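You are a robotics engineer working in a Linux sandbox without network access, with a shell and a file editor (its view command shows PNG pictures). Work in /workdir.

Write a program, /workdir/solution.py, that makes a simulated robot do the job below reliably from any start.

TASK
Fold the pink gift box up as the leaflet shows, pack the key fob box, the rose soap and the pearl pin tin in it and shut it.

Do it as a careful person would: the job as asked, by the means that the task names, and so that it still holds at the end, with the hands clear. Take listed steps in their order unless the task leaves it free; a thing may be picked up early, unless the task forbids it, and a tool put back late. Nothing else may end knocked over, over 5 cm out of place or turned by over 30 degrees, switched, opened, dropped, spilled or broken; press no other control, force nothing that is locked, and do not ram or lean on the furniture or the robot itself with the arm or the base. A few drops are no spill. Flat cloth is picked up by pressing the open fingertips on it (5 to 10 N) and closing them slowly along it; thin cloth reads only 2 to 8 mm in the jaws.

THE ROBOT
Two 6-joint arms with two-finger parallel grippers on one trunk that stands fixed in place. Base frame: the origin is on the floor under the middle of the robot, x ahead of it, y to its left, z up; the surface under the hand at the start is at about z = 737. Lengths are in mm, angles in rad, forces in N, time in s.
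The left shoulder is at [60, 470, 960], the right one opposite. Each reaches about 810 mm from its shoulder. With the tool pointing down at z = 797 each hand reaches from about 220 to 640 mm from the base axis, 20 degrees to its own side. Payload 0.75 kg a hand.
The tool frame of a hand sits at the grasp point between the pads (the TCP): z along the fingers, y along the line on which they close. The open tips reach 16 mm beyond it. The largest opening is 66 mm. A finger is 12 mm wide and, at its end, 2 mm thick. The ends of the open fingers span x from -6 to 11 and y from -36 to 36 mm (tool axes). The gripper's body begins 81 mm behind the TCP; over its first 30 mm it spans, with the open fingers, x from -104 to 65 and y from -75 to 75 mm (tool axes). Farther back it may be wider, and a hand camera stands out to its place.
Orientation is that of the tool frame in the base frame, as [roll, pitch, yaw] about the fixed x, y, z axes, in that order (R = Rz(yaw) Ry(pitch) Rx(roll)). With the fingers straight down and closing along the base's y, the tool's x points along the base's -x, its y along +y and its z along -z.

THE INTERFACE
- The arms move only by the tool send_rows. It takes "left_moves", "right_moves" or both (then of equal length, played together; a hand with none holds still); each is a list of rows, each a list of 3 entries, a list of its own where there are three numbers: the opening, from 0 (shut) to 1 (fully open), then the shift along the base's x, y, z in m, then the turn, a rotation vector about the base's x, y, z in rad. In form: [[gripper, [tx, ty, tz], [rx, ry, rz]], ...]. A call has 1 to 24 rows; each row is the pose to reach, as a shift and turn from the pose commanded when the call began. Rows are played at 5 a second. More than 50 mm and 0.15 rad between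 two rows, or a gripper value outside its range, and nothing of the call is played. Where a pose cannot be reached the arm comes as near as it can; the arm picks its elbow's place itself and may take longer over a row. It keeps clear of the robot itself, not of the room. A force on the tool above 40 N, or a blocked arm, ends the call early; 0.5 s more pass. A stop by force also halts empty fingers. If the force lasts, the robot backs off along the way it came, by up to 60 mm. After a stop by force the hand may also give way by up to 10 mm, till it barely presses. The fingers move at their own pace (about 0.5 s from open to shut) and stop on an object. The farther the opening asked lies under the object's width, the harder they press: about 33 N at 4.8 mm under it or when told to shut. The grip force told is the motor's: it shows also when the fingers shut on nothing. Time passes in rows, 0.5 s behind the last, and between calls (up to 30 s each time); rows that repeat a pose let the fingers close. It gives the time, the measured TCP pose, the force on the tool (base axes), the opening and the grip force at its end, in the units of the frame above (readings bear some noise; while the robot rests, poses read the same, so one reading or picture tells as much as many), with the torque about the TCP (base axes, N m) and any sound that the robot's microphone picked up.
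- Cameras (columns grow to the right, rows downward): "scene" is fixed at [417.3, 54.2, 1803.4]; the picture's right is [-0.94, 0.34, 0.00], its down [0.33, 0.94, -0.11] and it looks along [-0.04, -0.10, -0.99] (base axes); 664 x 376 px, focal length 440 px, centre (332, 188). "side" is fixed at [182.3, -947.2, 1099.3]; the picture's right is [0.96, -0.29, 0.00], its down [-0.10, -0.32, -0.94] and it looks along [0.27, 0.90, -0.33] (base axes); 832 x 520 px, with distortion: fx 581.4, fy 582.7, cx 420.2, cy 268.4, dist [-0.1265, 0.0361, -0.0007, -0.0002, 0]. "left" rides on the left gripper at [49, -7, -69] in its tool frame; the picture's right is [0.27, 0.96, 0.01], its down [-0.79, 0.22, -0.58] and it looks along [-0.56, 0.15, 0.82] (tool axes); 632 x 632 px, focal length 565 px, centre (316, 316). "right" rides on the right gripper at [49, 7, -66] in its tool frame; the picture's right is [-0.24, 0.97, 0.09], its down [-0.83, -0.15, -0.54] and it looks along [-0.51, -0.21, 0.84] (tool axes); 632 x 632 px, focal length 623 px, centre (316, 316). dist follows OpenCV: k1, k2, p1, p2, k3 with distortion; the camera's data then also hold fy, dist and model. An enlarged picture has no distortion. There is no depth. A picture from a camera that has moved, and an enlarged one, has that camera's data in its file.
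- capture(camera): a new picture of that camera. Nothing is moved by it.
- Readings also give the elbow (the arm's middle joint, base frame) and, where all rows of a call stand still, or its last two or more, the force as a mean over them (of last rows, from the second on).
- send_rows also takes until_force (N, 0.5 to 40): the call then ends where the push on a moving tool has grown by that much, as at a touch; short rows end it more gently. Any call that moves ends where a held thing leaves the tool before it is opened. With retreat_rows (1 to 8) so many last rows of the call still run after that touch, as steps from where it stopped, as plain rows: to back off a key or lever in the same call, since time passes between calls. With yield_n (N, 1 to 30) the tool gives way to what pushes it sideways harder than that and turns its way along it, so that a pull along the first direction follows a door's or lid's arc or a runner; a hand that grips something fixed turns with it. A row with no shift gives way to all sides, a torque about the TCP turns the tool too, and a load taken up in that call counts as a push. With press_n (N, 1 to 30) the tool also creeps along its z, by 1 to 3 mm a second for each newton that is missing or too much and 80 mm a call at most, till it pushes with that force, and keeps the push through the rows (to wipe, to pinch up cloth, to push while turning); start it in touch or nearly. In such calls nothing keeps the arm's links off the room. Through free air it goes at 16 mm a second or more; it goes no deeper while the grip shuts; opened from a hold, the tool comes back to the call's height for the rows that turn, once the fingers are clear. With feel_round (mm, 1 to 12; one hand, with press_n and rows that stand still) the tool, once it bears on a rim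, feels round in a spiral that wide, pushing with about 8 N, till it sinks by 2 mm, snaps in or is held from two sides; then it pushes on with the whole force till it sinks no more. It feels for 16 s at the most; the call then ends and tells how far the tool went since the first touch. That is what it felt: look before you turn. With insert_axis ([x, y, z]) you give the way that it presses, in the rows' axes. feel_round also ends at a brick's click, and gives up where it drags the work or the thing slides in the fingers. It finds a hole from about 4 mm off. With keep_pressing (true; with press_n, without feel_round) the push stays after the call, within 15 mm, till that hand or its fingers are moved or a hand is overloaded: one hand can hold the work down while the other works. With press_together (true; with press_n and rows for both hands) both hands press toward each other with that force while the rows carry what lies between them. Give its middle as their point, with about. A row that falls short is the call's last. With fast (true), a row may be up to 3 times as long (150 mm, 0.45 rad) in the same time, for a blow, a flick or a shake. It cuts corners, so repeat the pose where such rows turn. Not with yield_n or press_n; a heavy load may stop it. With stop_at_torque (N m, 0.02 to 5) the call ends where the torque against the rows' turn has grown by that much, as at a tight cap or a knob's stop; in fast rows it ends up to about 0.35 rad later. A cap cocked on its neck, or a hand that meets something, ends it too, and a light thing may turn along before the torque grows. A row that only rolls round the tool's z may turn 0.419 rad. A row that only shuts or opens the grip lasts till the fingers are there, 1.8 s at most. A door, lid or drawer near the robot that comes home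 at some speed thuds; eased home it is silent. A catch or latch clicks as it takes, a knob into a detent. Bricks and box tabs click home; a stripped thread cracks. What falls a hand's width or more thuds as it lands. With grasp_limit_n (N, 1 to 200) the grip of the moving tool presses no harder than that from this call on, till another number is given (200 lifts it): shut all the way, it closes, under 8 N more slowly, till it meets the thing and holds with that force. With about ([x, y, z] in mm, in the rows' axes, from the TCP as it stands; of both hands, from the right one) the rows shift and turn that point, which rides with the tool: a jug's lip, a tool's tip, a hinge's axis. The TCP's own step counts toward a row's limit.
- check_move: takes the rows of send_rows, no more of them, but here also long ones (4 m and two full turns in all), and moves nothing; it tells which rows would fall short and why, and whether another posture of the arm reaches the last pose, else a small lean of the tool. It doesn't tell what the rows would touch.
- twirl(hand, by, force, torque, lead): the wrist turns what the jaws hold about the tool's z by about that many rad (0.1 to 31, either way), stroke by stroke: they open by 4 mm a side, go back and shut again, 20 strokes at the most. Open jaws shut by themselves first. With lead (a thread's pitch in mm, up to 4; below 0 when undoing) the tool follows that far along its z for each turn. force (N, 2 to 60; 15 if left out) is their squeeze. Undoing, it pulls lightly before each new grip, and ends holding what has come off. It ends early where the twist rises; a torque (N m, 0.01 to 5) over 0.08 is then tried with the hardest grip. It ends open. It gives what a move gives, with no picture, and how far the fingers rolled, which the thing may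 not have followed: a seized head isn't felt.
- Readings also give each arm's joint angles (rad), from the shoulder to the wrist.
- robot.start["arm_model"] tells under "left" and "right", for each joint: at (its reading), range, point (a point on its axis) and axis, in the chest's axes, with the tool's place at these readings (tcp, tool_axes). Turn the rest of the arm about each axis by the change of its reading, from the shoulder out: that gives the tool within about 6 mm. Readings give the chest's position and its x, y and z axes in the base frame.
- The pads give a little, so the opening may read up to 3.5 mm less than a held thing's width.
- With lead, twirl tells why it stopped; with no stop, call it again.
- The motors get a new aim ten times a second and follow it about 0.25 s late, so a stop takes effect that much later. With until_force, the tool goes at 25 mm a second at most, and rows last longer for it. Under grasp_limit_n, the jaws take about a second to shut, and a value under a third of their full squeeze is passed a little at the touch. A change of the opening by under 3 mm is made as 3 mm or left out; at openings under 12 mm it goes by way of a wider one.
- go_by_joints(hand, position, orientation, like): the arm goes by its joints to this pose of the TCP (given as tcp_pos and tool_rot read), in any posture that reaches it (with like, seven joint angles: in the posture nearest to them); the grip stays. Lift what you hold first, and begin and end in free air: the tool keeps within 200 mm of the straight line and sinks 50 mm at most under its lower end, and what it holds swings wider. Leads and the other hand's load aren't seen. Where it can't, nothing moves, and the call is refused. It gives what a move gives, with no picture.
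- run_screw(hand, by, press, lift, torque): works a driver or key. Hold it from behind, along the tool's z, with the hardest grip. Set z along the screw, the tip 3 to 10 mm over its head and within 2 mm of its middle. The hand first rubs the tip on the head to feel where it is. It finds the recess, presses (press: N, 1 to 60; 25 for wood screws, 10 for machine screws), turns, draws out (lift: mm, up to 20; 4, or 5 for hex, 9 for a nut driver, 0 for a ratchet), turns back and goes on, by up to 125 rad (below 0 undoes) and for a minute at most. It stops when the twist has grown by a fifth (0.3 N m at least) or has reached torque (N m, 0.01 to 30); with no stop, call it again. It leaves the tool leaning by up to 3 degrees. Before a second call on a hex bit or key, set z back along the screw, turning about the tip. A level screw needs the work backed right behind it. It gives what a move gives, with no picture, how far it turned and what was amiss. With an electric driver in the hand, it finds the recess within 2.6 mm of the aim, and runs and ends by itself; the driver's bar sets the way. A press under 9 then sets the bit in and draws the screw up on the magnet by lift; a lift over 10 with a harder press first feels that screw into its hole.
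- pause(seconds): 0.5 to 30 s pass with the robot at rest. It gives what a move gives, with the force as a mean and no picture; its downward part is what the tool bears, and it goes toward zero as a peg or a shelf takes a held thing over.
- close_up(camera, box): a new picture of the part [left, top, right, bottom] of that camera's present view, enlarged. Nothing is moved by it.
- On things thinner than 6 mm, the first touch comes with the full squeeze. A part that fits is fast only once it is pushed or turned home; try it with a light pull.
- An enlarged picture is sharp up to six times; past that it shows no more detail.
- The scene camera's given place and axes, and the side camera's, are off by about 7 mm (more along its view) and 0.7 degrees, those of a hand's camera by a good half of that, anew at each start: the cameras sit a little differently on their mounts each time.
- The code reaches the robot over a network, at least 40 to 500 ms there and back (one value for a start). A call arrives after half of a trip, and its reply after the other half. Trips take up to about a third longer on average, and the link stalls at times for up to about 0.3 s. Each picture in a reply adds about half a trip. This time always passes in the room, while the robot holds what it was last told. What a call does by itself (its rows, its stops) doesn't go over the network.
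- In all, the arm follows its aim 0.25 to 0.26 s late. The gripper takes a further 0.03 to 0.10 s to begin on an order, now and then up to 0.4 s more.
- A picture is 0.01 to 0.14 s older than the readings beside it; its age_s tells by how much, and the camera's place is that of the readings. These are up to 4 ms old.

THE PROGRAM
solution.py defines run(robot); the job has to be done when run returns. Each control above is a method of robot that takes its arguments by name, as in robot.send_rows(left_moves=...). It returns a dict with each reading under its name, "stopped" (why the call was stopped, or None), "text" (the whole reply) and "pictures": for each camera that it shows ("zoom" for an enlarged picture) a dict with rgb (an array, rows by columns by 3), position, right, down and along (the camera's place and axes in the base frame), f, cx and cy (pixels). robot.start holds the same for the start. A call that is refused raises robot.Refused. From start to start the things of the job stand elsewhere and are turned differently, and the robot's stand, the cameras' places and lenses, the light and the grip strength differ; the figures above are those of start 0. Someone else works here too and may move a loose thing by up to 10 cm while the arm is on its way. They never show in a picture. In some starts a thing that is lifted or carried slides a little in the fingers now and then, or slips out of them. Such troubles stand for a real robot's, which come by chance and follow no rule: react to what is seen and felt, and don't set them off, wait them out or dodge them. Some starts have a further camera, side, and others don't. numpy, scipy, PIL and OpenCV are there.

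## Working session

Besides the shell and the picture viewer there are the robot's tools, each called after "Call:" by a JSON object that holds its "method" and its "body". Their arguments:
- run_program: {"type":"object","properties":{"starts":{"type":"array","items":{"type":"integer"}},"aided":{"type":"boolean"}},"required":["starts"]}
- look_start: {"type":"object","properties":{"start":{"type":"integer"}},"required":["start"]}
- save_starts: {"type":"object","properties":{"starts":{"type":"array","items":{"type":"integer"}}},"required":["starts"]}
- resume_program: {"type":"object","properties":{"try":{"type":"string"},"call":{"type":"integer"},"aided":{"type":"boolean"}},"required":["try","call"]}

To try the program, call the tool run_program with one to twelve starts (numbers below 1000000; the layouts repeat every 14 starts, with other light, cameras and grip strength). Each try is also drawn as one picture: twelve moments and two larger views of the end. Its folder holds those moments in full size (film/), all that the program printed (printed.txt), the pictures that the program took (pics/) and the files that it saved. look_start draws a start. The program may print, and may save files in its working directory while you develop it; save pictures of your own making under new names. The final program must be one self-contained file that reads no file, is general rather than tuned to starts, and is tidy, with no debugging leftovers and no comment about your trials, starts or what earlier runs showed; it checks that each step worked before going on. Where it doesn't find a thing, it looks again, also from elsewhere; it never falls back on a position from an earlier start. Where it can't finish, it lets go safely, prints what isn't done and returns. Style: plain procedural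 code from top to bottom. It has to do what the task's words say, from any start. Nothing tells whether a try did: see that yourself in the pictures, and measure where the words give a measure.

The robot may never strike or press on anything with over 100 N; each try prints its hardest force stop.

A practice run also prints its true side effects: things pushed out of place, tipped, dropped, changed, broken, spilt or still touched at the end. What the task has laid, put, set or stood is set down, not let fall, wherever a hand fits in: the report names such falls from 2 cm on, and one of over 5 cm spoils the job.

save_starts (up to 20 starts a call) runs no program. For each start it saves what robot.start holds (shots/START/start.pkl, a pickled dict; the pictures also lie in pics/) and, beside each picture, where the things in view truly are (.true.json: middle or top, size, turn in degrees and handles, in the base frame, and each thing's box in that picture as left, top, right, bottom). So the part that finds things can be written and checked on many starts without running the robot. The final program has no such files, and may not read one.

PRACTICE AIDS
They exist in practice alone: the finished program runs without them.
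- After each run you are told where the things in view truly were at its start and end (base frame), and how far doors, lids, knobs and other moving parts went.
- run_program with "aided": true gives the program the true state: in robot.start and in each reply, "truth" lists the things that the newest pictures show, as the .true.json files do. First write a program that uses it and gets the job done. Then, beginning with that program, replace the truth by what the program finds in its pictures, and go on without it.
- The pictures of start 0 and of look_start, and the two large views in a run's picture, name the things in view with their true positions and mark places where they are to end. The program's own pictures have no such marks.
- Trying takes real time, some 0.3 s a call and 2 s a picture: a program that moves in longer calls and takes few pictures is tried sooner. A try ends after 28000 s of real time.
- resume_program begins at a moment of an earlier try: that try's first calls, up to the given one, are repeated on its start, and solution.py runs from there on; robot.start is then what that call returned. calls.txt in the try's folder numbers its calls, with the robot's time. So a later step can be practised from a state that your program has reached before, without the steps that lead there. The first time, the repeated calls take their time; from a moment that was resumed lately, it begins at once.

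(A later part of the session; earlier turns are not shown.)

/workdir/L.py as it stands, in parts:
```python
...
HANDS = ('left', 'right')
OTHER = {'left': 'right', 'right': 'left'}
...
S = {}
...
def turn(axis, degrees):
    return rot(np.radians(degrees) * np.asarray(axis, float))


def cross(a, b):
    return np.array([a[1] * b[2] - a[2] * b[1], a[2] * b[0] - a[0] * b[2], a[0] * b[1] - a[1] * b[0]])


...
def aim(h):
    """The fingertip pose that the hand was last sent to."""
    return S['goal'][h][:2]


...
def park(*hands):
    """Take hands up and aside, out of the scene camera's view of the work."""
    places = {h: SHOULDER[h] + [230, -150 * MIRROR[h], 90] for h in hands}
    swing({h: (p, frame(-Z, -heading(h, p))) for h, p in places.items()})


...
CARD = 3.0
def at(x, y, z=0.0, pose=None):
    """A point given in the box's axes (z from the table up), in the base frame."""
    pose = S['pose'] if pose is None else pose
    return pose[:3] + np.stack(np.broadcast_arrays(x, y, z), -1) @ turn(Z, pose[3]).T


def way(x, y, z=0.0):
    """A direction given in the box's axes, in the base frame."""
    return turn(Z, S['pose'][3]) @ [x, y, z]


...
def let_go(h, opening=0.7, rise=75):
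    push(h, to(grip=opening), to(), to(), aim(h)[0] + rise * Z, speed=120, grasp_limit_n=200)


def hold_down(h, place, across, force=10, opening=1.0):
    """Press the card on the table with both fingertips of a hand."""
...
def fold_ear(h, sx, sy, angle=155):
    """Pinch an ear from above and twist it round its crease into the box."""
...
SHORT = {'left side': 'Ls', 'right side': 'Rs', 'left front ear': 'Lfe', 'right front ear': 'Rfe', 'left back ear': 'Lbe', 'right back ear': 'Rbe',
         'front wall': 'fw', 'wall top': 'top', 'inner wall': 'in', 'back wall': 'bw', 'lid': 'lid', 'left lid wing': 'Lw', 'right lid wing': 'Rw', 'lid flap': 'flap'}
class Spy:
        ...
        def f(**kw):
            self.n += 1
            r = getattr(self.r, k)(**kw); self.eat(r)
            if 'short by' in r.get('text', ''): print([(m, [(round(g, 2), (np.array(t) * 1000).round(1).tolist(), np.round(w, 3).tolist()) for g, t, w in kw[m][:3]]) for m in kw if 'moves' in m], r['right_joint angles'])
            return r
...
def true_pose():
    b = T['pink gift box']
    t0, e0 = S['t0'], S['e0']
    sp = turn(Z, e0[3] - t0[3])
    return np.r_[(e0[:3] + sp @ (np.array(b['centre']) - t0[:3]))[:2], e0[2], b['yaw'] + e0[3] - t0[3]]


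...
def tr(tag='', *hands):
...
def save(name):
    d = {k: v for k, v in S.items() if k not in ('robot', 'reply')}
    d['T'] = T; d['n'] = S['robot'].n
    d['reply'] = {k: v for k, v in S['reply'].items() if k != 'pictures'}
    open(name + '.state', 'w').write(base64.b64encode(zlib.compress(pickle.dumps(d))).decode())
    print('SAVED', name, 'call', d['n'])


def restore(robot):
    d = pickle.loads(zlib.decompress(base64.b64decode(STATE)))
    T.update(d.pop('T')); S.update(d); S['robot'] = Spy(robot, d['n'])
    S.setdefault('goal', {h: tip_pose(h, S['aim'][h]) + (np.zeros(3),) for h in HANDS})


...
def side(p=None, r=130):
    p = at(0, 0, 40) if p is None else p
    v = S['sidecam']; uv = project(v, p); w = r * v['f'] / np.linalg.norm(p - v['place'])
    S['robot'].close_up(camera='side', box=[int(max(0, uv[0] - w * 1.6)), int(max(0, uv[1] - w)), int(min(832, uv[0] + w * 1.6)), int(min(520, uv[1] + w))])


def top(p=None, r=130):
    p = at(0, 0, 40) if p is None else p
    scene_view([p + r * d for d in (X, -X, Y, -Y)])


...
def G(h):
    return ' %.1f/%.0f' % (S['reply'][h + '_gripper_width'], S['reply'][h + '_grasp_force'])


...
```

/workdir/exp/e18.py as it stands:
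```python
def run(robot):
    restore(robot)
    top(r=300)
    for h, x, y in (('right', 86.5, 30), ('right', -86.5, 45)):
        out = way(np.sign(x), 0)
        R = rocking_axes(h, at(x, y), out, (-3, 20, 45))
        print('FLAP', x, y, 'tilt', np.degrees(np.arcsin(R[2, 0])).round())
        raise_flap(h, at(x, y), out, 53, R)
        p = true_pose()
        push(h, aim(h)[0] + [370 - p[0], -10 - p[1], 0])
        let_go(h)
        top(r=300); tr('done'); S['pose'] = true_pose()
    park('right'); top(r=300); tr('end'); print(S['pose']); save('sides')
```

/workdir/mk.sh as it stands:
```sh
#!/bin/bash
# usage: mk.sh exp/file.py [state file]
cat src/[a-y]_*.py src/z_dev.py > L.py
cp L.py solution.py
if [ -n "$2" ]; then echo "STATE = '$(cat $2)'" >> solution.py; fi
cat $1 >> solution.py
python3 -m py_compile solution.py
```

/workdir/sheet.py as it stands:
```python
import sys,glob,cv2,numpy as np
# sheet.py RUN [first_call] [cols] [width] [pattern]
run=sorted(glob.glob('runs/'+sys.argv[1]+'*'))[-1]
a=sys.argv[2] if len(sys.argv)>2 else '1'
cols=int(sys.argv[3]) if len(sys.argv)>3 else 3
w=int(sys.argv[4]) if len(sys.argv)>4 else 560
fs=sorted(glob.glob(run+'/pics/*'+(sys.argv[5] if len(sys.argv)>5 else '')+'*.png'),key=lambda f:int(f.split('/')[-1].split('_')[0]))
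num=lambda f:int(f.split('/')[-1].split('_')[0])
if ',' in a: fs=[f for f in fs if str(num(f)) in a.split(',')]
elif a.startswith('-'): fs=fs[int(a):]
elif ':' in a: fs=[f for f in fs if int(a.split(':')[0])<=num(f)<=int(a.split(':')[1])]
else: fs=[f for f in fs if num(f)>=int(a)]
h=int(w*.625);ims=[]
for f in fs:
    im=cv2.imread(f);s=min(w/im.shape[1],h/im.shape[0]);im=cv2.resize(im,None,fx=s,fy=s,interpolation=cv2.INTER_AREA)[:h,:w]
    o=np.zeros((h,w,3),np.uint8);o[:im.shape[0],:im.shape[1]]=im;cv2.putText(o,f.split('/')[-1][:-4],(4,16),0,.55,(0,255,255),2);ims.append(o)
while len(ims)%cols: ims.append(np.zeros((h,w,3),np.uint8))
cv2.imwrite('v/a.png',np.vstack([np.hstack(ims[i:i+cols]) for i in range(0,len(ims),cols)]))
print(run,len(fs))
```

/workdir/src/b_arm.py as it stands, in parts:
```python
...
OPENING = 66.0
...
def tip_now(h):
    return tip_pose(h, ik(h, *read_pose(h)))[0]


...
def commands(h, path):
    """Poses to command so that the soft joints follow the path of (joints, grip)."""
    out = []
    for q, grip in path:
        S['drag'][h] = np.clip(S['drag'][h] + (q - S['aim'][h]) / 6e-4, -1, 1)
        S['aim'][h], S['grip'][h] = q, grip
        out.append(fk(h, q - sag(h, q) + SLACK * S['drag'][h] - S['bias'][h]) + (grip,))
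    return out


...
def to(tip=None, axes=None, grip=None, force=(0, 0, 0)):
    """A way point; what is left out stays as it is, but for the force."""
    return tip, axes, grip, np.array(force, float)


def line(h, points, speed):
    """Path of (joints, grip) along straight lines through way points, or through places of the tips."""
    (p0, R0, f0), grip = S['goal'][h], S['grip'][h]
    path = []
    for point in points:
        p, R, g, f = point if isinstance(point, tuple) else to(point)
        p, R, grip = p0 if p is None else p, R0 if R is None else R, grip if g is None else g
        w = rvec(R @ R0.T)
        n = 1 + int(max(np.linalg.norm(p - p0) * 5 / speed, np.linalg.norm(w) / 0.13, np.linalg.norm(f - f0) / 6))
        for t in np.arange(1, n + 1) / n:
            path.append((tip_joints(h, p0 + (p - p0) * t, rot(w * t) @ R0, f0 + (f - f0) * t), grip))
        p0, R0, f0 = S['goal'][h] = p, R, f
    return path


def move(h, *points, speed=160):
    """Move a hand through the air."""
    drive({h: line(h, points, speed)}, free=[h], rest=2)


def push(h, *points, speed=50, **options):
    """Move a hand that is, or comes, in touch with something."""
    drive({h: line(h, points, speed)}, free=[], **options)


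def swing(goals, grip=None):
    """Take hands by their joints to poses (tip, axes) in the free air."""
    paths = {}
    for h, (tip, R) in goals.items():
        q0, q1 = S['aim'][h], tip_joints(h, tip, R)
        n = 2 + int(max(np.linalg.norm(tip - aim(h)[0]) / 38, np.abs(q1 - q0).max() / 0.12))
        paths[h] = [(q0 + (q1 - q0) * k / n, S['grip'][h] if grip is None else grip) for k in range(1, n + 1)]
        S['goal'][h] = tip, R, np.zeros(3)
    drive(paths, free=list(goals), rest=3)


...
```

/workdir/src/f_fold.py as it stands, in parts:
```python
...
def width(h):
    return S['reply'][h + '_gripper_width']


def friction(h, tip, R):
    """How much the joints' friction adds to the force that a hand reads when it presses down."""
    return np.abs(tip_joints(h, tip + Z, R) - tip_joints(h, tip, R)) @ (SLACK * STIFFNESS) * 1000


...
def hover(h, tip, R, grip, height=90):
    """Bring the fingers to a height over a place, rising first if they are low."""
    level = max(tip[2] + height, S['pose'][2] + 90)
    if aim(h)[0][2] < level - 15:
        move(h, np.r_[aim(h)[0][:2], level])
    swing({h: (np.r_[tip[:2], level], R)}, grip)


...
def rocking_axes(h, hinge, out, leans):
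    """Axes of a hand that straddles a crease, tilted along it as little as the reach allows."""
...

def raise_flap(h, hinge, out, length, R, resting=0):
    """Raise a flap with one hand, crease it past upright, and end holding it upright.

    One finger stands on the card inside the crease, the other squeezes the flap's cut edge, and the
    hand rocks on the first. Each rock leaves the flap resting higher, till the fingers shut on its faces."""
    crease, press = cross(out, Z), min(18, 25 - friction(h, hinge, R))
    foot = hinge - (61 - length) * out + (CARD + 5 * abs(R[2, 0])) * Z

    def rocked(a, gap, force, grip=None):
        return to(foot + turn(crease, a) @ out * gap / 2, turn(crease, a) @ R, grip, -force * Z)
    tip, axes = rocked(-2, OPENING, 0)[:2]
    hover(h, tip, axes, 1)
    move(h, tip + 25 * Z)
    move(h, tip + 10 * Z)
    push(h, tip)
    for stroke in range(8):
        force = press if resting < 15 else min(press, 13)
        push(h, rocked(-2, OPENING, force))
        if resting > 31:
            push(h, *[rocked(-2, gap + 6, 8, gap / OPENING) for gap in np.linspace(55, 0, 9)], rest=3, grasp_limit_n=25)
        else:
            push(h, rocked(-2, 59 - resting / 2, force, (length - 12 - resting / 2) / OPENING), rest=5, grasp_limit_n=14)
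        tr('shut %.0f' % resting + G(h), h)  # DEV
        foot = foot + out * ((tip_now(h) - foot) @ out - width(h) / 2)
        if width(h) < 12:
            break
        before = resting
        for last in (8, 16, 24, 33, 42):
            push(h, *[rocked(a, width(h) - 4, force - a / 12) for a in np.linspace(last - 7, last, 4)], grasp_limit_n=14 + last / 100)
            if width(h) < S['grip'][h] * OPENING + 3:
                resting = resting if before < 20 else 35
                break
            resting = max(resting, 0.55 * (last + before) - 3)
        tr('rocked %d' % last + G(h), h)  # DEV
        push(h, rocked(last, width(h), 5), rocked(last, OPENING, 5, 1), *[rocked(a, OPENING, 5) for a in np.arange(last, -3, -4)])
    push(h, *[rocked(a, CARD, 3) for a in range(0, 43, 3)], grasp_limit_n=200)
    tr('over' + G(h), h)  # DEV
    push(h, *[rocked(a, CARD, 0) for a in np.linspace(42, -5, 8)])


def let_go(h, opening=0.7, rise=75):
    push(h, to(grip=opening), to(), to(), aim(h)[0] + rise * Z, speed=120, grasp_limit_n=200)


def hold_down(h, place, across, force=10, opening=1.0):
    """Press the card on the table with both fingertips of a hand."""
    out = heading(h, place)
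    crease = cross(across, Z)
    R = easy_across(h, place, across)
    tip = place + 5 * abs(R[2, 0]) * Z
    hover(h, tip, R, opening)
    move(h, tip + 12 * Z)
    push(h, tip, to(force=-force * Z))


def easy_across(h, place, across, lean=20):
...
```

Call:
{"method": "resume_program", "body": {"try": "027_start4", "call": 41, "aided": true}}

```text
start 4: the program ran to its end; ended at 279 s after 81 calls; force stops 0; side effects: none; picture: runs/036_start4/film.png
truly, at the start (base frame, mm): pink gift box middle [395.0, -13.0, 735.0], turned -179.0 degrees; key fob box middle [404.0, 385.0, 743.0], turned 174.0 degrees; pink gift box inside top [395.0, -15.0, 737.0], turned -179.0 degrees; rose soap middle [523.0, 276.0, 743.0], turned -164.0 degrees; pearl pin tin middle [251.0, 241.0, 743.0], turned 58.0 degrees; pink gift box right side middle [282.0, -16.0, 735.0], turned to -0.0 degrees (shut 90.0, open 0.0); pink gift box front wall middle [393.0, 95.0, 735.0], turned to -0.0 degrees (shut 90.0, open 0.0); pink gift box right front ear middle [280.0, 92.0, 735.0], turned to -0.0 degrees (shut 90.0, open 0.0); pink gift box wall top middle [392.0, 125.0, 735.0], turned to -0.0 degrees (shut 90.0, open 0.0); pink gift box back wall middle [397.0, -121.0, 735.0], turned to -0.0 degrees (shut 90.0, open 0.0); pink gift box inner wall middle [391.0, 154.0, 735.0], turned to -0.0 degrees (shut 90.0, open 0.0); pink gift box right back ear middle [284.0, -123.0, 735.0], turned to 0.0 degrees (shut 90.0, open 0.0); pink gift box left side middle [508.0, -11.0, 735.0], turned to -0.0 degrees (shut 90.0, open 0.0); pink gift box left front ear middle [506.0, 97.0, 735.0], turned to -0.0 degrees (shut 90.0, open 0.0); pink gift box left back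 ear middle [510.0, -118.0, 735.0], turned to 0.0 degrees (shut 90.0, open 0.0); pink gift box lid middle [399.0, -224.0, 735.0], turned to 0.0 degrees (shut 90.0, open 0.0)
truly, at the end (base frame, mm): pink gift box middle [342.0, 18.0, 735.0], turned 167.0 degrees; key fob box middle [404.0, 385.0, 743.0], turned 174.0 degrees; pink gift box inside top [342.0, 17.0, 737.0], turned 167.0 degrees; rose soap middle [523.0, 276.0, 743.0], turned -164.0 degrees; pearl pin tin middle [251.0, 241.0, 743.0], turned 58.0 degrees; grey plug middle [339.0, -504.0, 740.0], turned 1.0 degrees
truly, parts that move: pink gift box right side turns from 90 (shut) to 0 (open) degrees: -0 at the start, -0 to 116.1 on the way, 61.6 at the end; pink gift box front wall turns from 90 (shut) to 0 (open) degrees: -0 at the start, -0 to 0.1 on the way, 0.1 at the end; pink gift box right front ear turns from 90 (shut) to 0 (open) degrees: -0 at the start, -0 to -0 on the way, 0 at the end; pink gift box wall top turns from 90 (shut) to 0 (open) degrees: -0 at the start, -0.1 to -0 on the way, -0.1 at the end; pink gift box back wall turns from 90 (shut) to 0 (open) degrees: -0 at the start, -0 to 0.1 on the way, -0 at the end; pink gift box inner wall turns from 90 (shut) to 0 (open) degrees: -0 at the start, -0 to 0.1 on the way, 0.1 at the end; pink gift box right back ear turns from 90 (shut) to 0 (open) degrees: 0 at the start, 0 to 0 on the way, 0 at the end; pink gift box left side turns from 90 (shut) to 0 (open) degrees: -0 at the start, -0 to 10.1 on the way, 0.8 at the end
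 2.  4. 21.]
[60] rocked 42 49.8/12 Rs=51.0 box[-8. -3.] -2 t0 | r [97.7 27.4 21.4] e[ 0.4 -2.6  2.1] F[ 9. 10. 26.]
[63] shut 23 46.8/12 Rs=22.4 box[-7. -2.] -1 t0 | r [103.9  32.4   4. ] e[-0.1  2.4  0.9] F[ 4.  5. 21.]
[68] rocked 42 42.0/13 Rs=71.5 box[-9. -3.] -2 t0 | r [93.  28.3 19.7] e[-2.1 -1.7  2.7] F[ 7.  8. 23.]
[71] shut 33 2.0/33 Rs=86.0 box[-1. -2.] -1 t0 | r [86.6 30.6  5. ] e[3.1 0.6 1.2] F[ 5.  5. 17.]
[72] over 9.0/33 Rs=116.1 box[-5. -6.] -2 t0 | r [83.1 26.6  8.4] e[-3.6 -3.4  3.6] F[ 6.  4. 12.]
[76] done Ls=1.1 Rs=62.5 box[ 25. -22.] -1 t0
FLAP -86.5 45 tilt -15.0
[82] shut 0 56.0/12 Rs=62.2 box[3. 1.] 0 t0 | r [-107.5   47.1    3.7] e[0.5 2.1 0.4] F[-6. -4. 14.]
[84] rocked 16 39.8/0 Rs=62.0 box[8. 3.] -1 t0 | r [-98.9  51.2  10.1] e[ 4.1  6.2 -0.9] F[-0. -1. 14.]
[87] shut 1 49.0/12 Rs=62.0 box[10. -2.] 0 t0 | r [-104.    44.5    3.4] e[ 4.7 -0.5  0.2] F[-1. -1. 15.]
[89] rocked 16 41.5/0 Rs=61.9 box[14.  1.] -1 t0 | r [-96.4  48.9  10.2] e[ 3.8  3.9 -0. ] F[-6. -5. 14.]
[92] shut 2 46.0/13 Rs=61.9 box[13. -5.] -1 t0 | r [-101.8   43.5    3.6] e[ 6.7 -1.5  0.3] F[ 0. -0. 17.]
[93] rocked 8 40.5/0 Rs=61.8 box[16. -3.] -2 t0 | r [-96.3  47.5   7.6] e[3.3 2.5 0.4] F[-7. -6. 13.]
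[96] shut 2 45.2/13 Rs=61.8 box[14. -8.] -2 t0 | r [-100.1   42.5    3.5] e[ 7.6 -2.5  0.2] F[-3. -4. 16.]
[97] rocked 8 39.5/0 Rs=61.8 box[18. -5.] -3 t0 | r [-94.8  46.7   7.7] e[3.1 1.7 0.5] F[-6. -6. 14.]
[100] shut 2 44.0/12 Rs=61.7 box[ 15. -10.] -4 t0 | r [-98.4  42.9   3.5] e[ 8.1 -2.1  0.3] F[-2. -2. 18.]
[101] rocked 8 39.0/0 Rs=61.7 box[19. -7.] -4 t0 | r [-94.3  47.2   7.5] e[1.9 2.2 0.4] F[-7. -7. 14.]
[104] shut 2 42.5/4 Rs=61.7 box[ 16. -12.] -4 t0 | r [-98.1  43.6   3.7] e[ 7.2 -1.4  0.5] F[ 0.  0. 18.]
[105] rocked 8 38.5/0 Rs=61.7 box[20. -9.] -4 t0 | r [-93.2  46.8   7.4] e[2.7 1.8 0.4] F[-8. -7. 13.]
[108] shut 2 42.2/8 Rs=61.7 box[ 17. -14.] -5 t0 | r [-97.   42.8   3.6] e[ 8.8 -2.2  0.3] F[-1. -2. 17.]
[109] rocked 8 38.8/0 Rs=61.6 box[ 20. -11.] -5 t0 | r [-92.   46.7   7.7] e[2.8 1.7 0.7] F[-7. -7. 14.]
[112] shut 2 42.5/9 Rs=61.6 box[ 17. -15.] -5 t0 | r [-96.3  42.8   3.7] e[ 8.5 -2.2  0.4] F[ 5.  3. 17.]
[113] rocked 8 39.0/0 Rs=61.6 box[ 21. -12.] -5 t0 | r [-91.3  46.7   7.3] e[2.8 1.7 0.3] F[-7. -6. 14.]
[115] over 63.8/0 Rs=61.6 box[ 28. -33.] -11 t0 | r [-76.7  33.5  27.4] e[ -0.6 -11.5  22.1] F[ 7.  8. 28.]
[119] done Rs=61.6 box[ 33. -26.] -12 t0
[122] end Rs~61.6 box[0. 0.] 0 t0
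[341.7  16.3 735.1 526.9]
SAVED sides call 122
```

```bash
cd /workdir && python3 - <<'EOF'
s=open('src/f_fold.py').read()
i=s.index('def raise_flap'); j=s.index('def let_go')
s=s[:i]+'''def raise_flap(h, hinge, out, length, R, resting=0):
    """Raise a flap with one hand, crease it past upright, and end holding it upright.

    One finger stands on the card inside the crease, the other squeezes the flap's cut edge, and the
    hand rocks on the first. Each rock leaves the flap resting higher, till the fingers shut on its faces."""
    crease, press = cross(out, Z), min(18, 25 - friction(h, hinge, R))
    hinge = foot = hinge + (CARD + 5 * abs(R[2, 0])) * Z

    def rocked(a, gap, force, grip=None, height=0):
        return to(foot + height * Z + turn(crease, a) @ out * gap / 2, turn(crease, a) @ R, grip, -force * Z)

    def drift(a):
        return out * ((tip_now(h) - foot) @ out - width(h) / 2 * np.cos(np.radians(a)))
    for stroke in range(9):
        reach = length * np.cos(np.radians(resting))
        foot, force = hinge - min(61 - reach, 16) * out, press if resting < 15 else min(press, 13)
        if stroke == 0:
            hover(h, *rocked(-2, OPENING, 0)[:2], 1)
            move(h, rocked(-2, OPENING, 0, height=25))
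        move(h, rocked(-2, OPENING, 0, height=9))
        if resting > 31:
            break
        push(h, rocked(-2, OPENING, 0), rocked(-2, OPENING, force))
        push(h, rocked(-2, OPENING - 4, force, (reach - 12) / OPENING), rest=5, grasp_limit_n=14)
        tr('shut %.0f' % resting + G(h), h)  # DEV
        foot = foot + drift(0)
        inside, before, last = width(h) + 1 - reach, resting, 0
        while last < 40 and width(h) > reach - 8 and inside > 1:
            last += 8.4
            push(h, *[rocked(a, width(h) - 4, force - a / 12) for a in np.linspace(last - 7, last, 4)], grasp_limit_n=14 + last / 100)
            if width(h) > reach - 8 or before > 20:
                resting = max(resting, 0.55 * (last + before) - 3, 32 * (width(h) < reach - 8))
        tr('rocked %d' % last + G(h), h)  # DEV
        foot = foot + drift(last)
        hinge = foot + max(inside - 2, -4) * out
        push(h, rocked(last, width(h), 5), rocked(last, OPENING, 5, 1), *[rocked(a, OPENING, 5) for a in np.arange(last, -2, -5)],
             rocked(-2, OPENING, 0, height=9))
    else:
        raise RuntimeError('the flap slips from the fingers')
    push(h, rocked(-2, OPENING, 0), *[rocked(-2, gap + 6, 6, gap / OPENING) for gap in np.linspace(60, 0, 10)], rest=3, grasp_limit_n=25)
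    tr('pinch' + G(h), h)  # DEV
    if width(h) > 12:
        raise RuntimeError('the flap does not come up')
    foot = foot + drift(0)
    push(h, *[rocked(a, CARD, 1) for a in range(0, 43, 3)], grasp_limit_n=200)
    tr('over' + G(h), h)  # DEV
    push(h, *[rocked(a, CARD, 0) for a in np.linspace(42, -5, 8)])


'''+s[j:]
open('src/f_fold.py','w').write(s)

s=open('src/b_arm.py').read()
s=s.replace('''    for q, grip in path:
        S['drag'][h] = np.clip(S['drag'][h] + (q - S['aim'][h]) / 6e-4, -1, 1)
''','''    for q, grip, load in path:
        S['drag'][h] = np.clip(S['drag'][h] + (q - S['aim'][h]) / 6e-4, -1, 1)
        if load:
            S['drag'][h][1] = 1
''').replace("path of (joints, grip).","path of (joints, grip, whether it bears down).")
s=s.replace("f0 + (f - f0) * t), grip))","f0 + (f - f0) * t), grip, f[2] < 0))")
s=s.replace("S['grip'][h] if grip is None else grip) for k","S['grip'][h] if grip is None else grip, False) for k")
open('src/b_arm.py','w').write(s)
EOF
./mk.sh exp/e18.py runs/027_start4/slid.state
```

```text
(no output)
```

Call:
{"method": "resume_program", "body": {"try": "027_start4", "call": 41, "aided": true}}

```text
start 4: the program ran to its end; ended at 255 s after 70 calls; force stops 0; side effects: none; picture: runs/037_start4/film.png
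truly, at the start (base frame, mm): pink gift box middle [395.0, -13.0, 735.0], turned -179.0 degrees; key fob box middle [404.0, 385.0, 743.0], turned 174.0 degrees; pink gift box inside top [395.0, -15.0, 737.0], turned -179.0 degrees; rose soap middle [523.0, 276.0, 743.0], turned -164.0 degrees; pearl pin tin middle [251.0, 241.0, 743.0], turned 58.0 degrees; pink gift box right side middle [282.0, -16.0, 735.0], turned to -0.0 degrees (shut 90.0, open 0.0); pink gift box front wall middle [393.0, 95.0, 735.0], turned to -0.0 degrees (shut 90.0, open 0.0); pink gift box right front ear middle [280.0, 92.0, 735.0], turned to -0.0 degrees (shut 90.0, open 0.0); pink gift box wall top middle [392.0, 125.0, 735.0], turned to -0.0 degrees (shut 90.0, open 0.0); pink gift box back wall middle [397.0, -121.0, 735.0], turned to -0.0 degrees (shut 90.0, open 0.0); pink gift box inner wall middle [391.0, 154.0, 735.0], turned to -0.0 degrees (shut 90.0, open 0.0); pink gift box right back ear middle [284.0, -123.0, 735.0], turned to 0.0 degrees (shut 90.0, open 0.0); pink gift box left side middle [508.0, -11.0, 735.0], turned to -0.0 degrees (shut 90.0, open 0.0); pink gift box left front ear middle [506.0, 97.0, 735.0], turned to -0.0 degrees (shut 90.0, open 0.0); pink gift box left back ear middle [510.0, -118.0, 735.0], turned to 0.0 degrees (shut 90.0, open 0.0); pink gift box lid middle [399.0, -224.0, 735.0], turned to 0.0 degrees (shut 90.0, open 0.0)
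truly, at the end (base frame, mm): pink gift box middle [368.0, -6.0, 735.0], turned 180.0 degrees; key fob box middle [404.0, 385.0, 743.0], turned 174.0 degrees; pink gift box inside top [368.0, -8.0, 737.0], turned 180.0 degrees; rose soap middle [523.0, 276.0, 743.0], turned -164.0 degrees; pearl pin tin middle [251.0, 241.0, 743.0], turned 58.0 degrees; grey plug middle [339.0, -504.0, 740.0], turned 1.0 degrees
truly, parts that move: pink gift box right side turns from 90 (shut) to 0 (open) degrees: -0 at the start, -0 to 117 on the way, 62.3 at the end; pink gift box front wall turns from 90 (shut) to 0 (open) degrees: -0 at the start, -0 to 0.9 on the way, 0.5 at the end; pink gift box right front ear turns from 90 (shut) to 0 (open) degrees: -0 at the start, -0 to -0 on the way, 0 at the end; pink gift box wall top turns from 90 (shut) to 0 (open) degrees: -0 at the start, -0.1 to -0 on the way, -0.1 at the end; pink gift box back wall turns from 90 (shut) to 0 (open) degrees: -0 at the start, -0.7 to 1 on the way, -0.2 at the end; pink gift box inner wall turns from 90 (shut) to 0 (open) degrees: -0 at the start, -0 to 0.1 on the way, 0.1 at the end; pink gift box right back ear turns from 90 (shut) to 0 (open) degrees: 0 at the start, 0 to 0 on the way, 0 at the end; pink gift box left side turns from 90 (shut) to 0 (open) degrees: -0 at the start, -0 to 116.5 on the way, 63.2 at the end
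FLAP 86.5 30 tilt -10.0
[48] shut 0 58.5/13  box[0. 0.] 0 t0 | r [110.2  33.    3.7] e[0.7 3.  1. ] F[ 5.  7. 24.]
[51] rocked 25 39.8/0 Rs=7.9 box[-1. -1.] 0 t0 | r [99.5 30.4 13.4] e[-5.6  0.4 -1.8] F[ 4.  4. 19.]
[55] shut 6 60.0/13 Rs=8.2 box[-2. -2.] 0 t0 | r [106.5  32.1   3.8] e[-2.1  2.1  1.1] F[ 1.  2. 20.]
[60] rocked 42 49.5/12 Rs=51.7 box[-8. -4.] -2 t0 | r [97.8 25.8 21.3] e[ 4.2 -4.2  2.1] F[11. 12. 27.]
[64] shut 24 49.0/8 Rs=28.4 box[-6. -2.] -2 t0 | r [102.1  31.5   3.9] e[-2.2  1.5  1.1] F[ 2.  2. 16.]
[65] rocked 8 39.2/4 Rs=51.4 box[-6. -2.] -2 t0 | r [98.5 31.4  7.8] e[-1.4  1.4  0.7] F[ 4.  5. 18.]
[68] pinch 2.0/33 Rs=87.4 box[-14.  -8.] -1 t0 | r [73.7 27.   4.9] e[ 8.2 -3.   1.2] F[ 6.  5. 13.]
[69] over 6.5/33 Ls=1.8 Rs=117.0 box[-15.  -9.] -2 t2 | r [72.6 24.7 12.3] e[-1.3 -5.3  7.4] F[ 4.  3. 12.]
[73] done Rs=63.2 box[ 27. -23.] 0 t0
FLAP -86.5 45 tilt -15.0
[78] shut 0 60.0/12 Ls=1.0 Rs=63.1 box[-1.  0.] 0 t0 | r [-109.5   44.9    3.7] e[-0.  -0.1  0.5] F[-1. -0. 24.]
[82] rocked 33 39.5/0 Ls=7.4 Rs=62.9 box[2. 1.] -2 t0 | r [-100.6   48.    16.4] e[-1.9  3.  -0.7] F[-2. -1. 19.]
[86] shut 11 54.2/13 Ls=7.4 Rs=62.8 box[1. 1.] -2 t0 | r [-108.9   43.8    3.4] e[ 3.2 -1.2  0.1] F[-1. -1. 24.]
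[91] rocked 42 49.8/12 Ls=51.1 Rs=62.7 box[4. 2.] -3 t0 | r [-97.8  46.3  22.3] e[1.1 1.3 2.7] F[ 3.  4. 24.]
[95] shut 26 49.2/6 Ls=25.6 Rs=62.7 box[5. 3.] -3 t0 | r [-99.7  47.6   4.2] e[-1.7  2.6  1. ] F[-5. -3. 12.]
[100] rocked 42 41.5/12 Ls=70.5 Rs=62.6 box[9. 5.] -3 t0 | r [-90.3  47.9  20.8] e[-0.7  2.9  3.6] F[-0.  3. 17.]
[103] pinch 2.0/33 Ls=87.8 Rs=62.4 box[15.  8.] -2 t0 | r [-69.6  48.9   5.1] e[-7.2  3.9  0.9] F[-8. -6.  8.]
[104] over 7.2/33 Ls=116.5 Rs=62.4 bw=1.0 box[16.  4.] -0 t2 | r [-69.9  40.4  15.9] e[-0.2 -4.6 10.6] F[-1. -1. 12.]
[108] done Ls=63.2 Rs=62.3 box[ 5. -2.] 0 t0
[111] end Ls~63.2 Rs~62.3 box[0. 0.] 0 t0
[367.7  -7.8 735.1 539.9]
SAVED sides call 111
```

```bash
cd /workdir && cat > exp/e20.py <<'EOF'
def run(robot):
    restore(robot)
    for h, sy, y in (('left', -1, 130), ('right', 1, -120)):
        hold_down(OTHER[h], at(0, y, CARD), way(1, 0), 8)
        for sx in (1, -1):
            fold_ear(h, sx, sy)
            top(r=200); tr('done'); S['pose'] = true_pose()
        let_go(OTHER[h], 1)
        park(*HANDS)
    top(r=200); side(); tr('end'); print(S['pose']); save('ears')
EOF
./mk.sh exp/e20.py runs/037_start4/sides.state
```

```text
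(no output)
```

Call:
{"method": "resume_program", "body": {"try": "037_start4", "call": 111, "aided": true}}

```text
start 4: the program ran to its end; ended at 392 s after 60 calls; force stops 0; side effects: none; picture: runs/038_start4/film.png
truly, at the start (base frame, mm): pink gift box middle [395.0, -13.0, 735.0], turned -179.0 degrees; key fob box middle [404.0, 385.0, 743.0], turned 174.0 degrees; pink gift box inside top [395.0, -15.0, 737.0], turned -179.0 degrees; rose soap middle [523.0, 276.0, 743.0], turned -164.0 degrees; pearl pin tin middle [251.0, 241.0, 743.0], turned 58.0 degrees; pink gift box right side middle [282.0, -16.0, 735.0], turned to -0.0 degrees (shut 90.0, open 0.0); pink gift box front wall middle [393.0, 95.0, 735.0], turned to -0.0 degrees (shut 90.0, open 0.0); pink gift box right front ear middle [280.0, 92.0, 735.0], turned to -0.0 degrees (shut 90.0, open 0.0); pink gift box wall top middle [392.0, 125.0, 735.0], turned to -0.0 degrees (shut 90.0, open 0.0); pink gift box back wall middle [397.0, -121.0, 735.0], turned to -0.0 degrees (shut 90.0, open 0.0); pink gift box inner wall middle [391.0, 154.0, 735.0], turned to -0.0 degrees (shut 90.0, open 0.0); pink gift box right back ear middle [284.0, -123.0, 735.0], turned to 0.0 degrees (shut 90.0, open 0.0); pink gift box left side middle [508.0, -11.0, 735.0], turned to -0.0 degrees (shut 90.0, open 0.0); pink gift box left front ear middle [506.0, 97.0, 735.0], turned to -0.0 degrees (shut 90.0, open 0.0); pink gift box left back ear middle [510.0, -118.0, 735.0], turned to 0.0 degrees (shut 90.0, open 0.0); pink gift box lid middle [399.0, -224.0, 735.0], turned to 0.0 degrees (shut 90.0, open 0.0)
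truly, at the end (base frame, mm): pink gift box middle [370.0, -5.0, 735.0], turned -180.0 degrees; key fob box middle [404.0, 385.0, 743.0], turned 174.0 degrees; pink gift box inside top [370.0, -7.0, 737.0], turned -180.0 degrees; rose soap middle [523.0, 276.0, 743.0], turned -164.0 degrees; pearl pin tin middle [251.0, 241.0, 743.0], turned 58.0 degrees; grey plug middle [339.0, -504.0, 740.0], turned 1.0 degrees
truly, parts that move: pink gift box right side turns from 90 (shut) to 0 (open) degrees: -0 at the start, -0 to 117 on the way, 63.4 at the end; pink gift box front wall turns from 90 (shut) to 0 (open) degrees: -0 at the start, -1.6 to 1.3 on the way, -0 at the end; pink gift box right front ear turns from 90 (shut) to 0 (open) degrees: -0 at the start, -3.5 to 151 on the way, 81.3 at the end; pink gift box wall top turns from 90 (shut) to 0 (open) degrees: -0 at the start, -0.1 to 1.3 on the way, 1.3 at the end; pink gift box back wall turns from 90 (shut) to 0 (open) degrees: -0 at the start, -5.3 to 1 on the way, 0 at the end; pink gift box inner wall turns from 90 (shut) to 0 (open) degrees: -0 at the start, -0 to 0.1 on the way, 0.1 at the end; pink gift box right back ear turns from 90 (shut) to 0 (open) degrees: 0 at the start, -3.2 to 153.1 on the way, 81.6 at the end; pink gift box left side turns from 90 (shut) to 0 (open) degrees: -0 at the start, -0 to 116.5 on the way, 63.6 at the end
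 fw=1.0 bw=-3.1 lid=2.4 Rw=1.4 box[-1.  0.] 0 t1 | l [  84.4 -113.4   35.1] e[-2.1 -1.1  5.1] F[  7. -10.  16.]
[121] half 2.0/33 Ls~63.2 Rs=91.9 Rfe=74.4 bw=-1.2 Rw=1.4 box[-1.  0.] 0 t0 | l [ 50.3 -87.8  34.1] e[-3.5 -0.2  4.1] F[ 3. -7.  8.]
[122] twisted 2.0/33 Ls~63.2 Rs=93.1 Rfe=151.0 Rw=1.4 box[-1.  0.] 0 t0 | l [ 66.1 -47.8  34.4] e[-6.  -0.4  4.4] F[ 2. -5. 13.]
[126] done Ls~63.2 Rs=63.3 Rfe=81.4 Rw=1.4 box[-1.  0.] 0 t0
   q left [ 43.  44.  77.  -1.  51. -52.] strain 0.00
   q left [ 49.  51.  64.  -2.  57. 109.] strain 0.26
[131] pinched 2.0/33 Ls=93.9 Rs~63.3 Rfe~81.4 bw=-2.9 lid=2.2 Rw=1.4 box[0. 0.] 0 t1 | l [ -86.4 -113.6   33.6] e[ 0.1 -1.3  3.6] F[-4.  2.  5.]
[132] half 2.0/33 Ls=91.2 Rs~63.3 Lfe=74.1 Rfe=81.4 bw=-2.5 lid=1.9 Rw=1.4 box[-1.  0.] 0 t1 | l [-54.  -87.5  33.4] e[-0.2  0.1  3.4] F[ 5. -6.  5.]
[133] twisted 2.2/33 Ls=94.0 Rs~63.3 Lfe=153.1 Rfe~81.4 bw=-2.5 lid=1.9 Rw=1.4 box[-1.  0.] 0 t1 | l [-70.  -45.2  33. ] e[2.1 2.2 3. ] F[ 6. -8.  6.]
[137] done Ls=63.4 Rs~63.3 Lfe=82.5 Rfe=81.4 bw=-1.4 lid=1.1 Rw=1.4 box[-1.  0.] 0 t0
   q right [ 58.  30. 105.  -1.  45. 150.] strain 0.23
   q right [61. 40. 86. -1. 54. -2.] strain 0.00
[149] pinched 1.8/33 Ls=63.4 Rs=90.1 Lfe=82.5 Rfe=81.3 Rbe=2.1 Rw=1.4 box[ 2. -0.] -1 t0 | r [ 88.2 112.   32. ] e[ 1.7 -0.3  2. ] F[5. 8. 8.]
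[150] half 1.8/33 Ls~63.4 Rs=90.4 Lfe=82.5 Rfe=81.3 Rbe=74.7 Rw=1.4 box[ 1. -0.] -1 t0 | r [53.7 85.7 32. ] e[-0.1 -1.9  2. ] F[4. 4. 4.]
[151] twisted 2.0/33 Ls=63.4 Rs=89.0 Lfe=82.5 Rfe=81.3 Rbe=153.1 Rw=1.4 box[ 1. -0.] -1 t0 | r [72.5 43.3 32.7] e[ 0.4 -4.2  2.7] F[ 1. -1.  2.]
[155] done Ls=63.4 Rs=63.5 Lfe=82.5 Rfe=81.3 Rbe=81.6 Rw~1.4 box[ 1. -0.] -1 t0
   q right [ 42.  44.  78.  -0.  52. -44.] strain 0.00
   q right [ 48.  50.  65.  -1.  58. 117.] strain 0.25
[160] pinched 2.0/33 Ls=92.0 Rs~63.5 Lfe=82.4 Rfe=81.3 Lbe=3.1 Rbe=81.6 Rw~1.4 box[-4. -2.] 2 t0 | r [-90.4 112.7  31.8] e[-3.9  0.4  1.8] F[-9. -7. -2.]
[161] half 2.0/33 Ls=91.0 Rs~63.5 Lfe=82.4 Rfe=81.3 Lbe=74.1 Rbe=81.6 Rw~1.4 box[-3. -1.] 2 t0 | r [-53.5  85.4  31.8] e[ 0.3 -2.2  1.8] F[2. 1. 1.]
[162] twisted 2.5/33 Ls=92.0 Rs=63.4 Lfe=82.4 Rfe=81.3 Lbe=153.5 Rbe=81.6 fw=-1.6 top=1.3 Rw~1.4 box[0. 0.] 1 t0 | r [-68.8  41.4  32. ] e[ 3.3 -6.1  2. ] F[4. 2. 2.]
[166] done Ls=63.6 Rs=63.4 Lfe=82.5 Rfe=81.3 Lbe=81.6 Rbe=81.6 top=1.3 Rw~1.4 box[-1. -1.] 1 t0
[171] end Ls~63.6 Rs~63.4 Lfe~82.5 Rfe~81.3 Lbe~81.6 Rbe~81.6 top~1.3 Rw~1.4 box[0. 0.] 0 t0
[369.7  -6.8 735.1 179.9]
SAVED ears call 171
```

```bash
cd /workdir && python3 sheet.py 038 112 4 480
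```

```text
runs/038_start4 11
```

View /workdir/v/a.png

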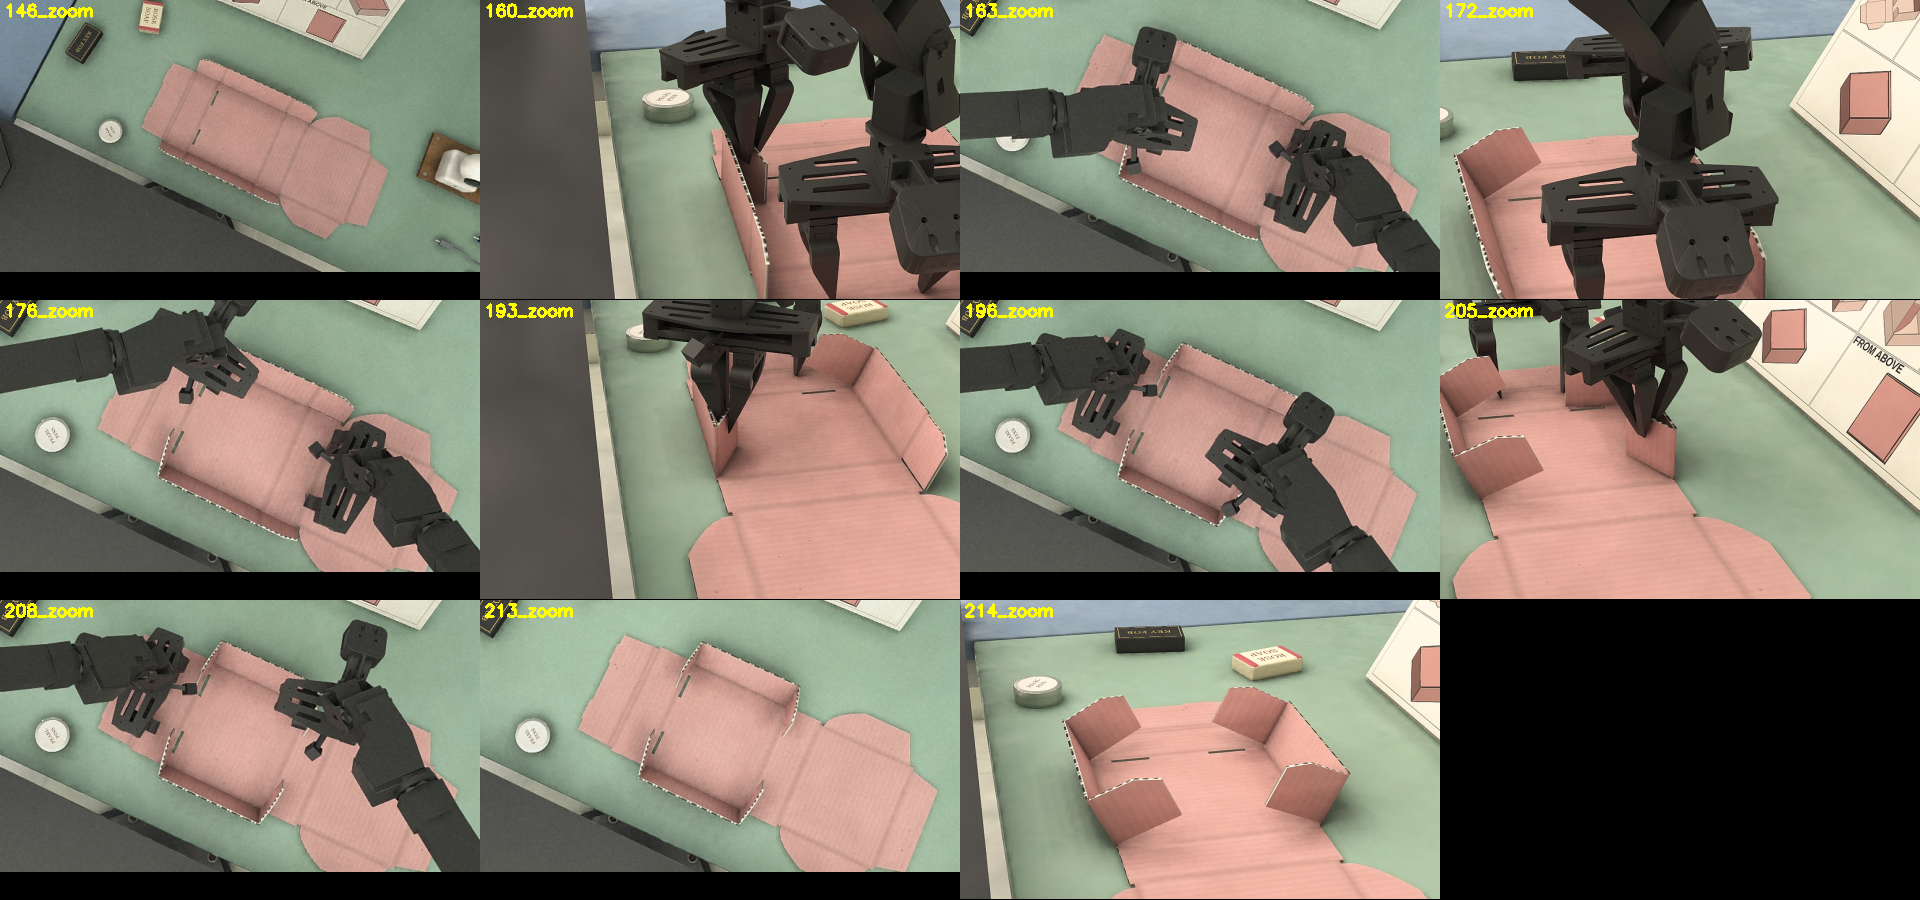

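```bash
cd /workdir && python3 - <<'EOF'
s=open('src/f_fold.py').read()
s=s.replace("def raise_flap(h, hinge, out, length, R, resting=0):","def raise_flap(h, hinge, out, length, R, resting=0, enough=None):")
s=s.replace("""        if resting > 31:
            break
""","""        if enough and resting > enough:
            return
        if resting > 31:
            break
""")
s=s.replace("def hold_down(h, place, across, force=10, opening=1.0):","def hold_down(h, place, across, force=10, opening=1.0, lean=20):").replace("R = easy_across(h, place, across)","R = easy_across(h, place, across, lean)")
s+='''

def roll_front(h, R):
    """Push the front wall up, and roll its inner wall over the ears till the tabs are in their slots."""
    crease = cross(way(0, -1), Z)

    def finger(y, z, lean, gap, force=0, toward=0):
        tilt = turn(crease, lean)
        return to(at(0, y, z) + tilt @ way(0, -gap / 2), tilt @ R, gap / OPENING, force * way(0, *polar(1, toward)))

    def polar(r, a):
        return r * np.array([np.cos(np.radians(a)), np.sin(np.radians(a))])
    hover(h, *finger(-215, 6, -33, 0)[:2], 0)
    move(h, finger(-215, 20, -33, 0))
    move(h, finger(-205, 6, -33, 0))
    push(h, finger(-184, 6, -33, 0), *[finger(*([-81.6, 0] + polar(r, 180 - a)), -33, 0, 2, 90 - a) for r, a in ((100, 10), (97, 20))])
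    tr('up 20', h); side(at(0, -100, 40))  # DEV
    push(h, *[finger(*([-81.6, 0] + polar(r, 180 - a)), -33, 0, 3, 90 - a) for r, a in ((94, 30), (91, 45), (90, 60))])
    tr('up 60', h); side(at(0, -100, 40))  # DEV
    push(h, *[finger(*([-81.6, 0] + polar(r, 180 - a)), -30, 0, 3, 90 - a) for r, a in ((90, 75), (90, 90), (90, 100))])
    tr('up 100', h); side(at(0, -100, 40))  # DEV
    for group in (((50, -25, 25), (35, -20, 45), (20, -15, 55)), ((5, -12, 56), (-10, -10, 54), (-25, -8, 50)), ((-40, -5, 42), (-55, 0, 32)), ((-70, 4, 20), (-85, 8, 8))):
        push(h, *[finger(*([-77, 55] + polar(42, a)), lean, gap, 5 * (a > -30), a - 90) for a, lean, gap in group])
        tr('roll' + G(h), h); side(at(0, -100, 40))  # DEV
    push(h, to(grip=0), rest=4)
    tr('pinch' + G(h), h)  # DEV
'''
open('src/f_fold.py','w').write(s)
EOF
cat > exp/e21.py <<'EOF'
def run(robot):
    restore(robot)
    for k in ('left back ear', 'right back ear', 'right lid wing'): SHORT.pop(k)
    top(r=250)
    h, hinge, out = 'left', at(0, -141.2), way(0, -1)
    R = rocking_axes(h, hinge, out, (-3, 20, 42))
    raise_flap(h, hinge, out, 51.3, R, enough=15)
    tr('curled'); S['pose'] = true_pose()
    move(h, aim(h)[0] + 80 * Z + 40 * out)
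    hold_down('right', at(0, 25, CARD), way(1, 0), 13, 0.2, 30)
    tr('held', 'right'); S['pose'] = true_pose(); save('curled')
    R = rocking_axes(h, at(0, -100, 30), out, (-33, 0, 10))
    roll_front(h, R)
    let_go(h, 0.5); tr('free')
    let_go('right', 0.2)
    park(*HANDS)
    top(r=200); side(); tr('end'); S['pose'] = true_pose(); print(S['pose']); save('front')
EOF
./mk.sh exp/e21.py runs/038_start4/ears.state
```

```text
(no output)
```

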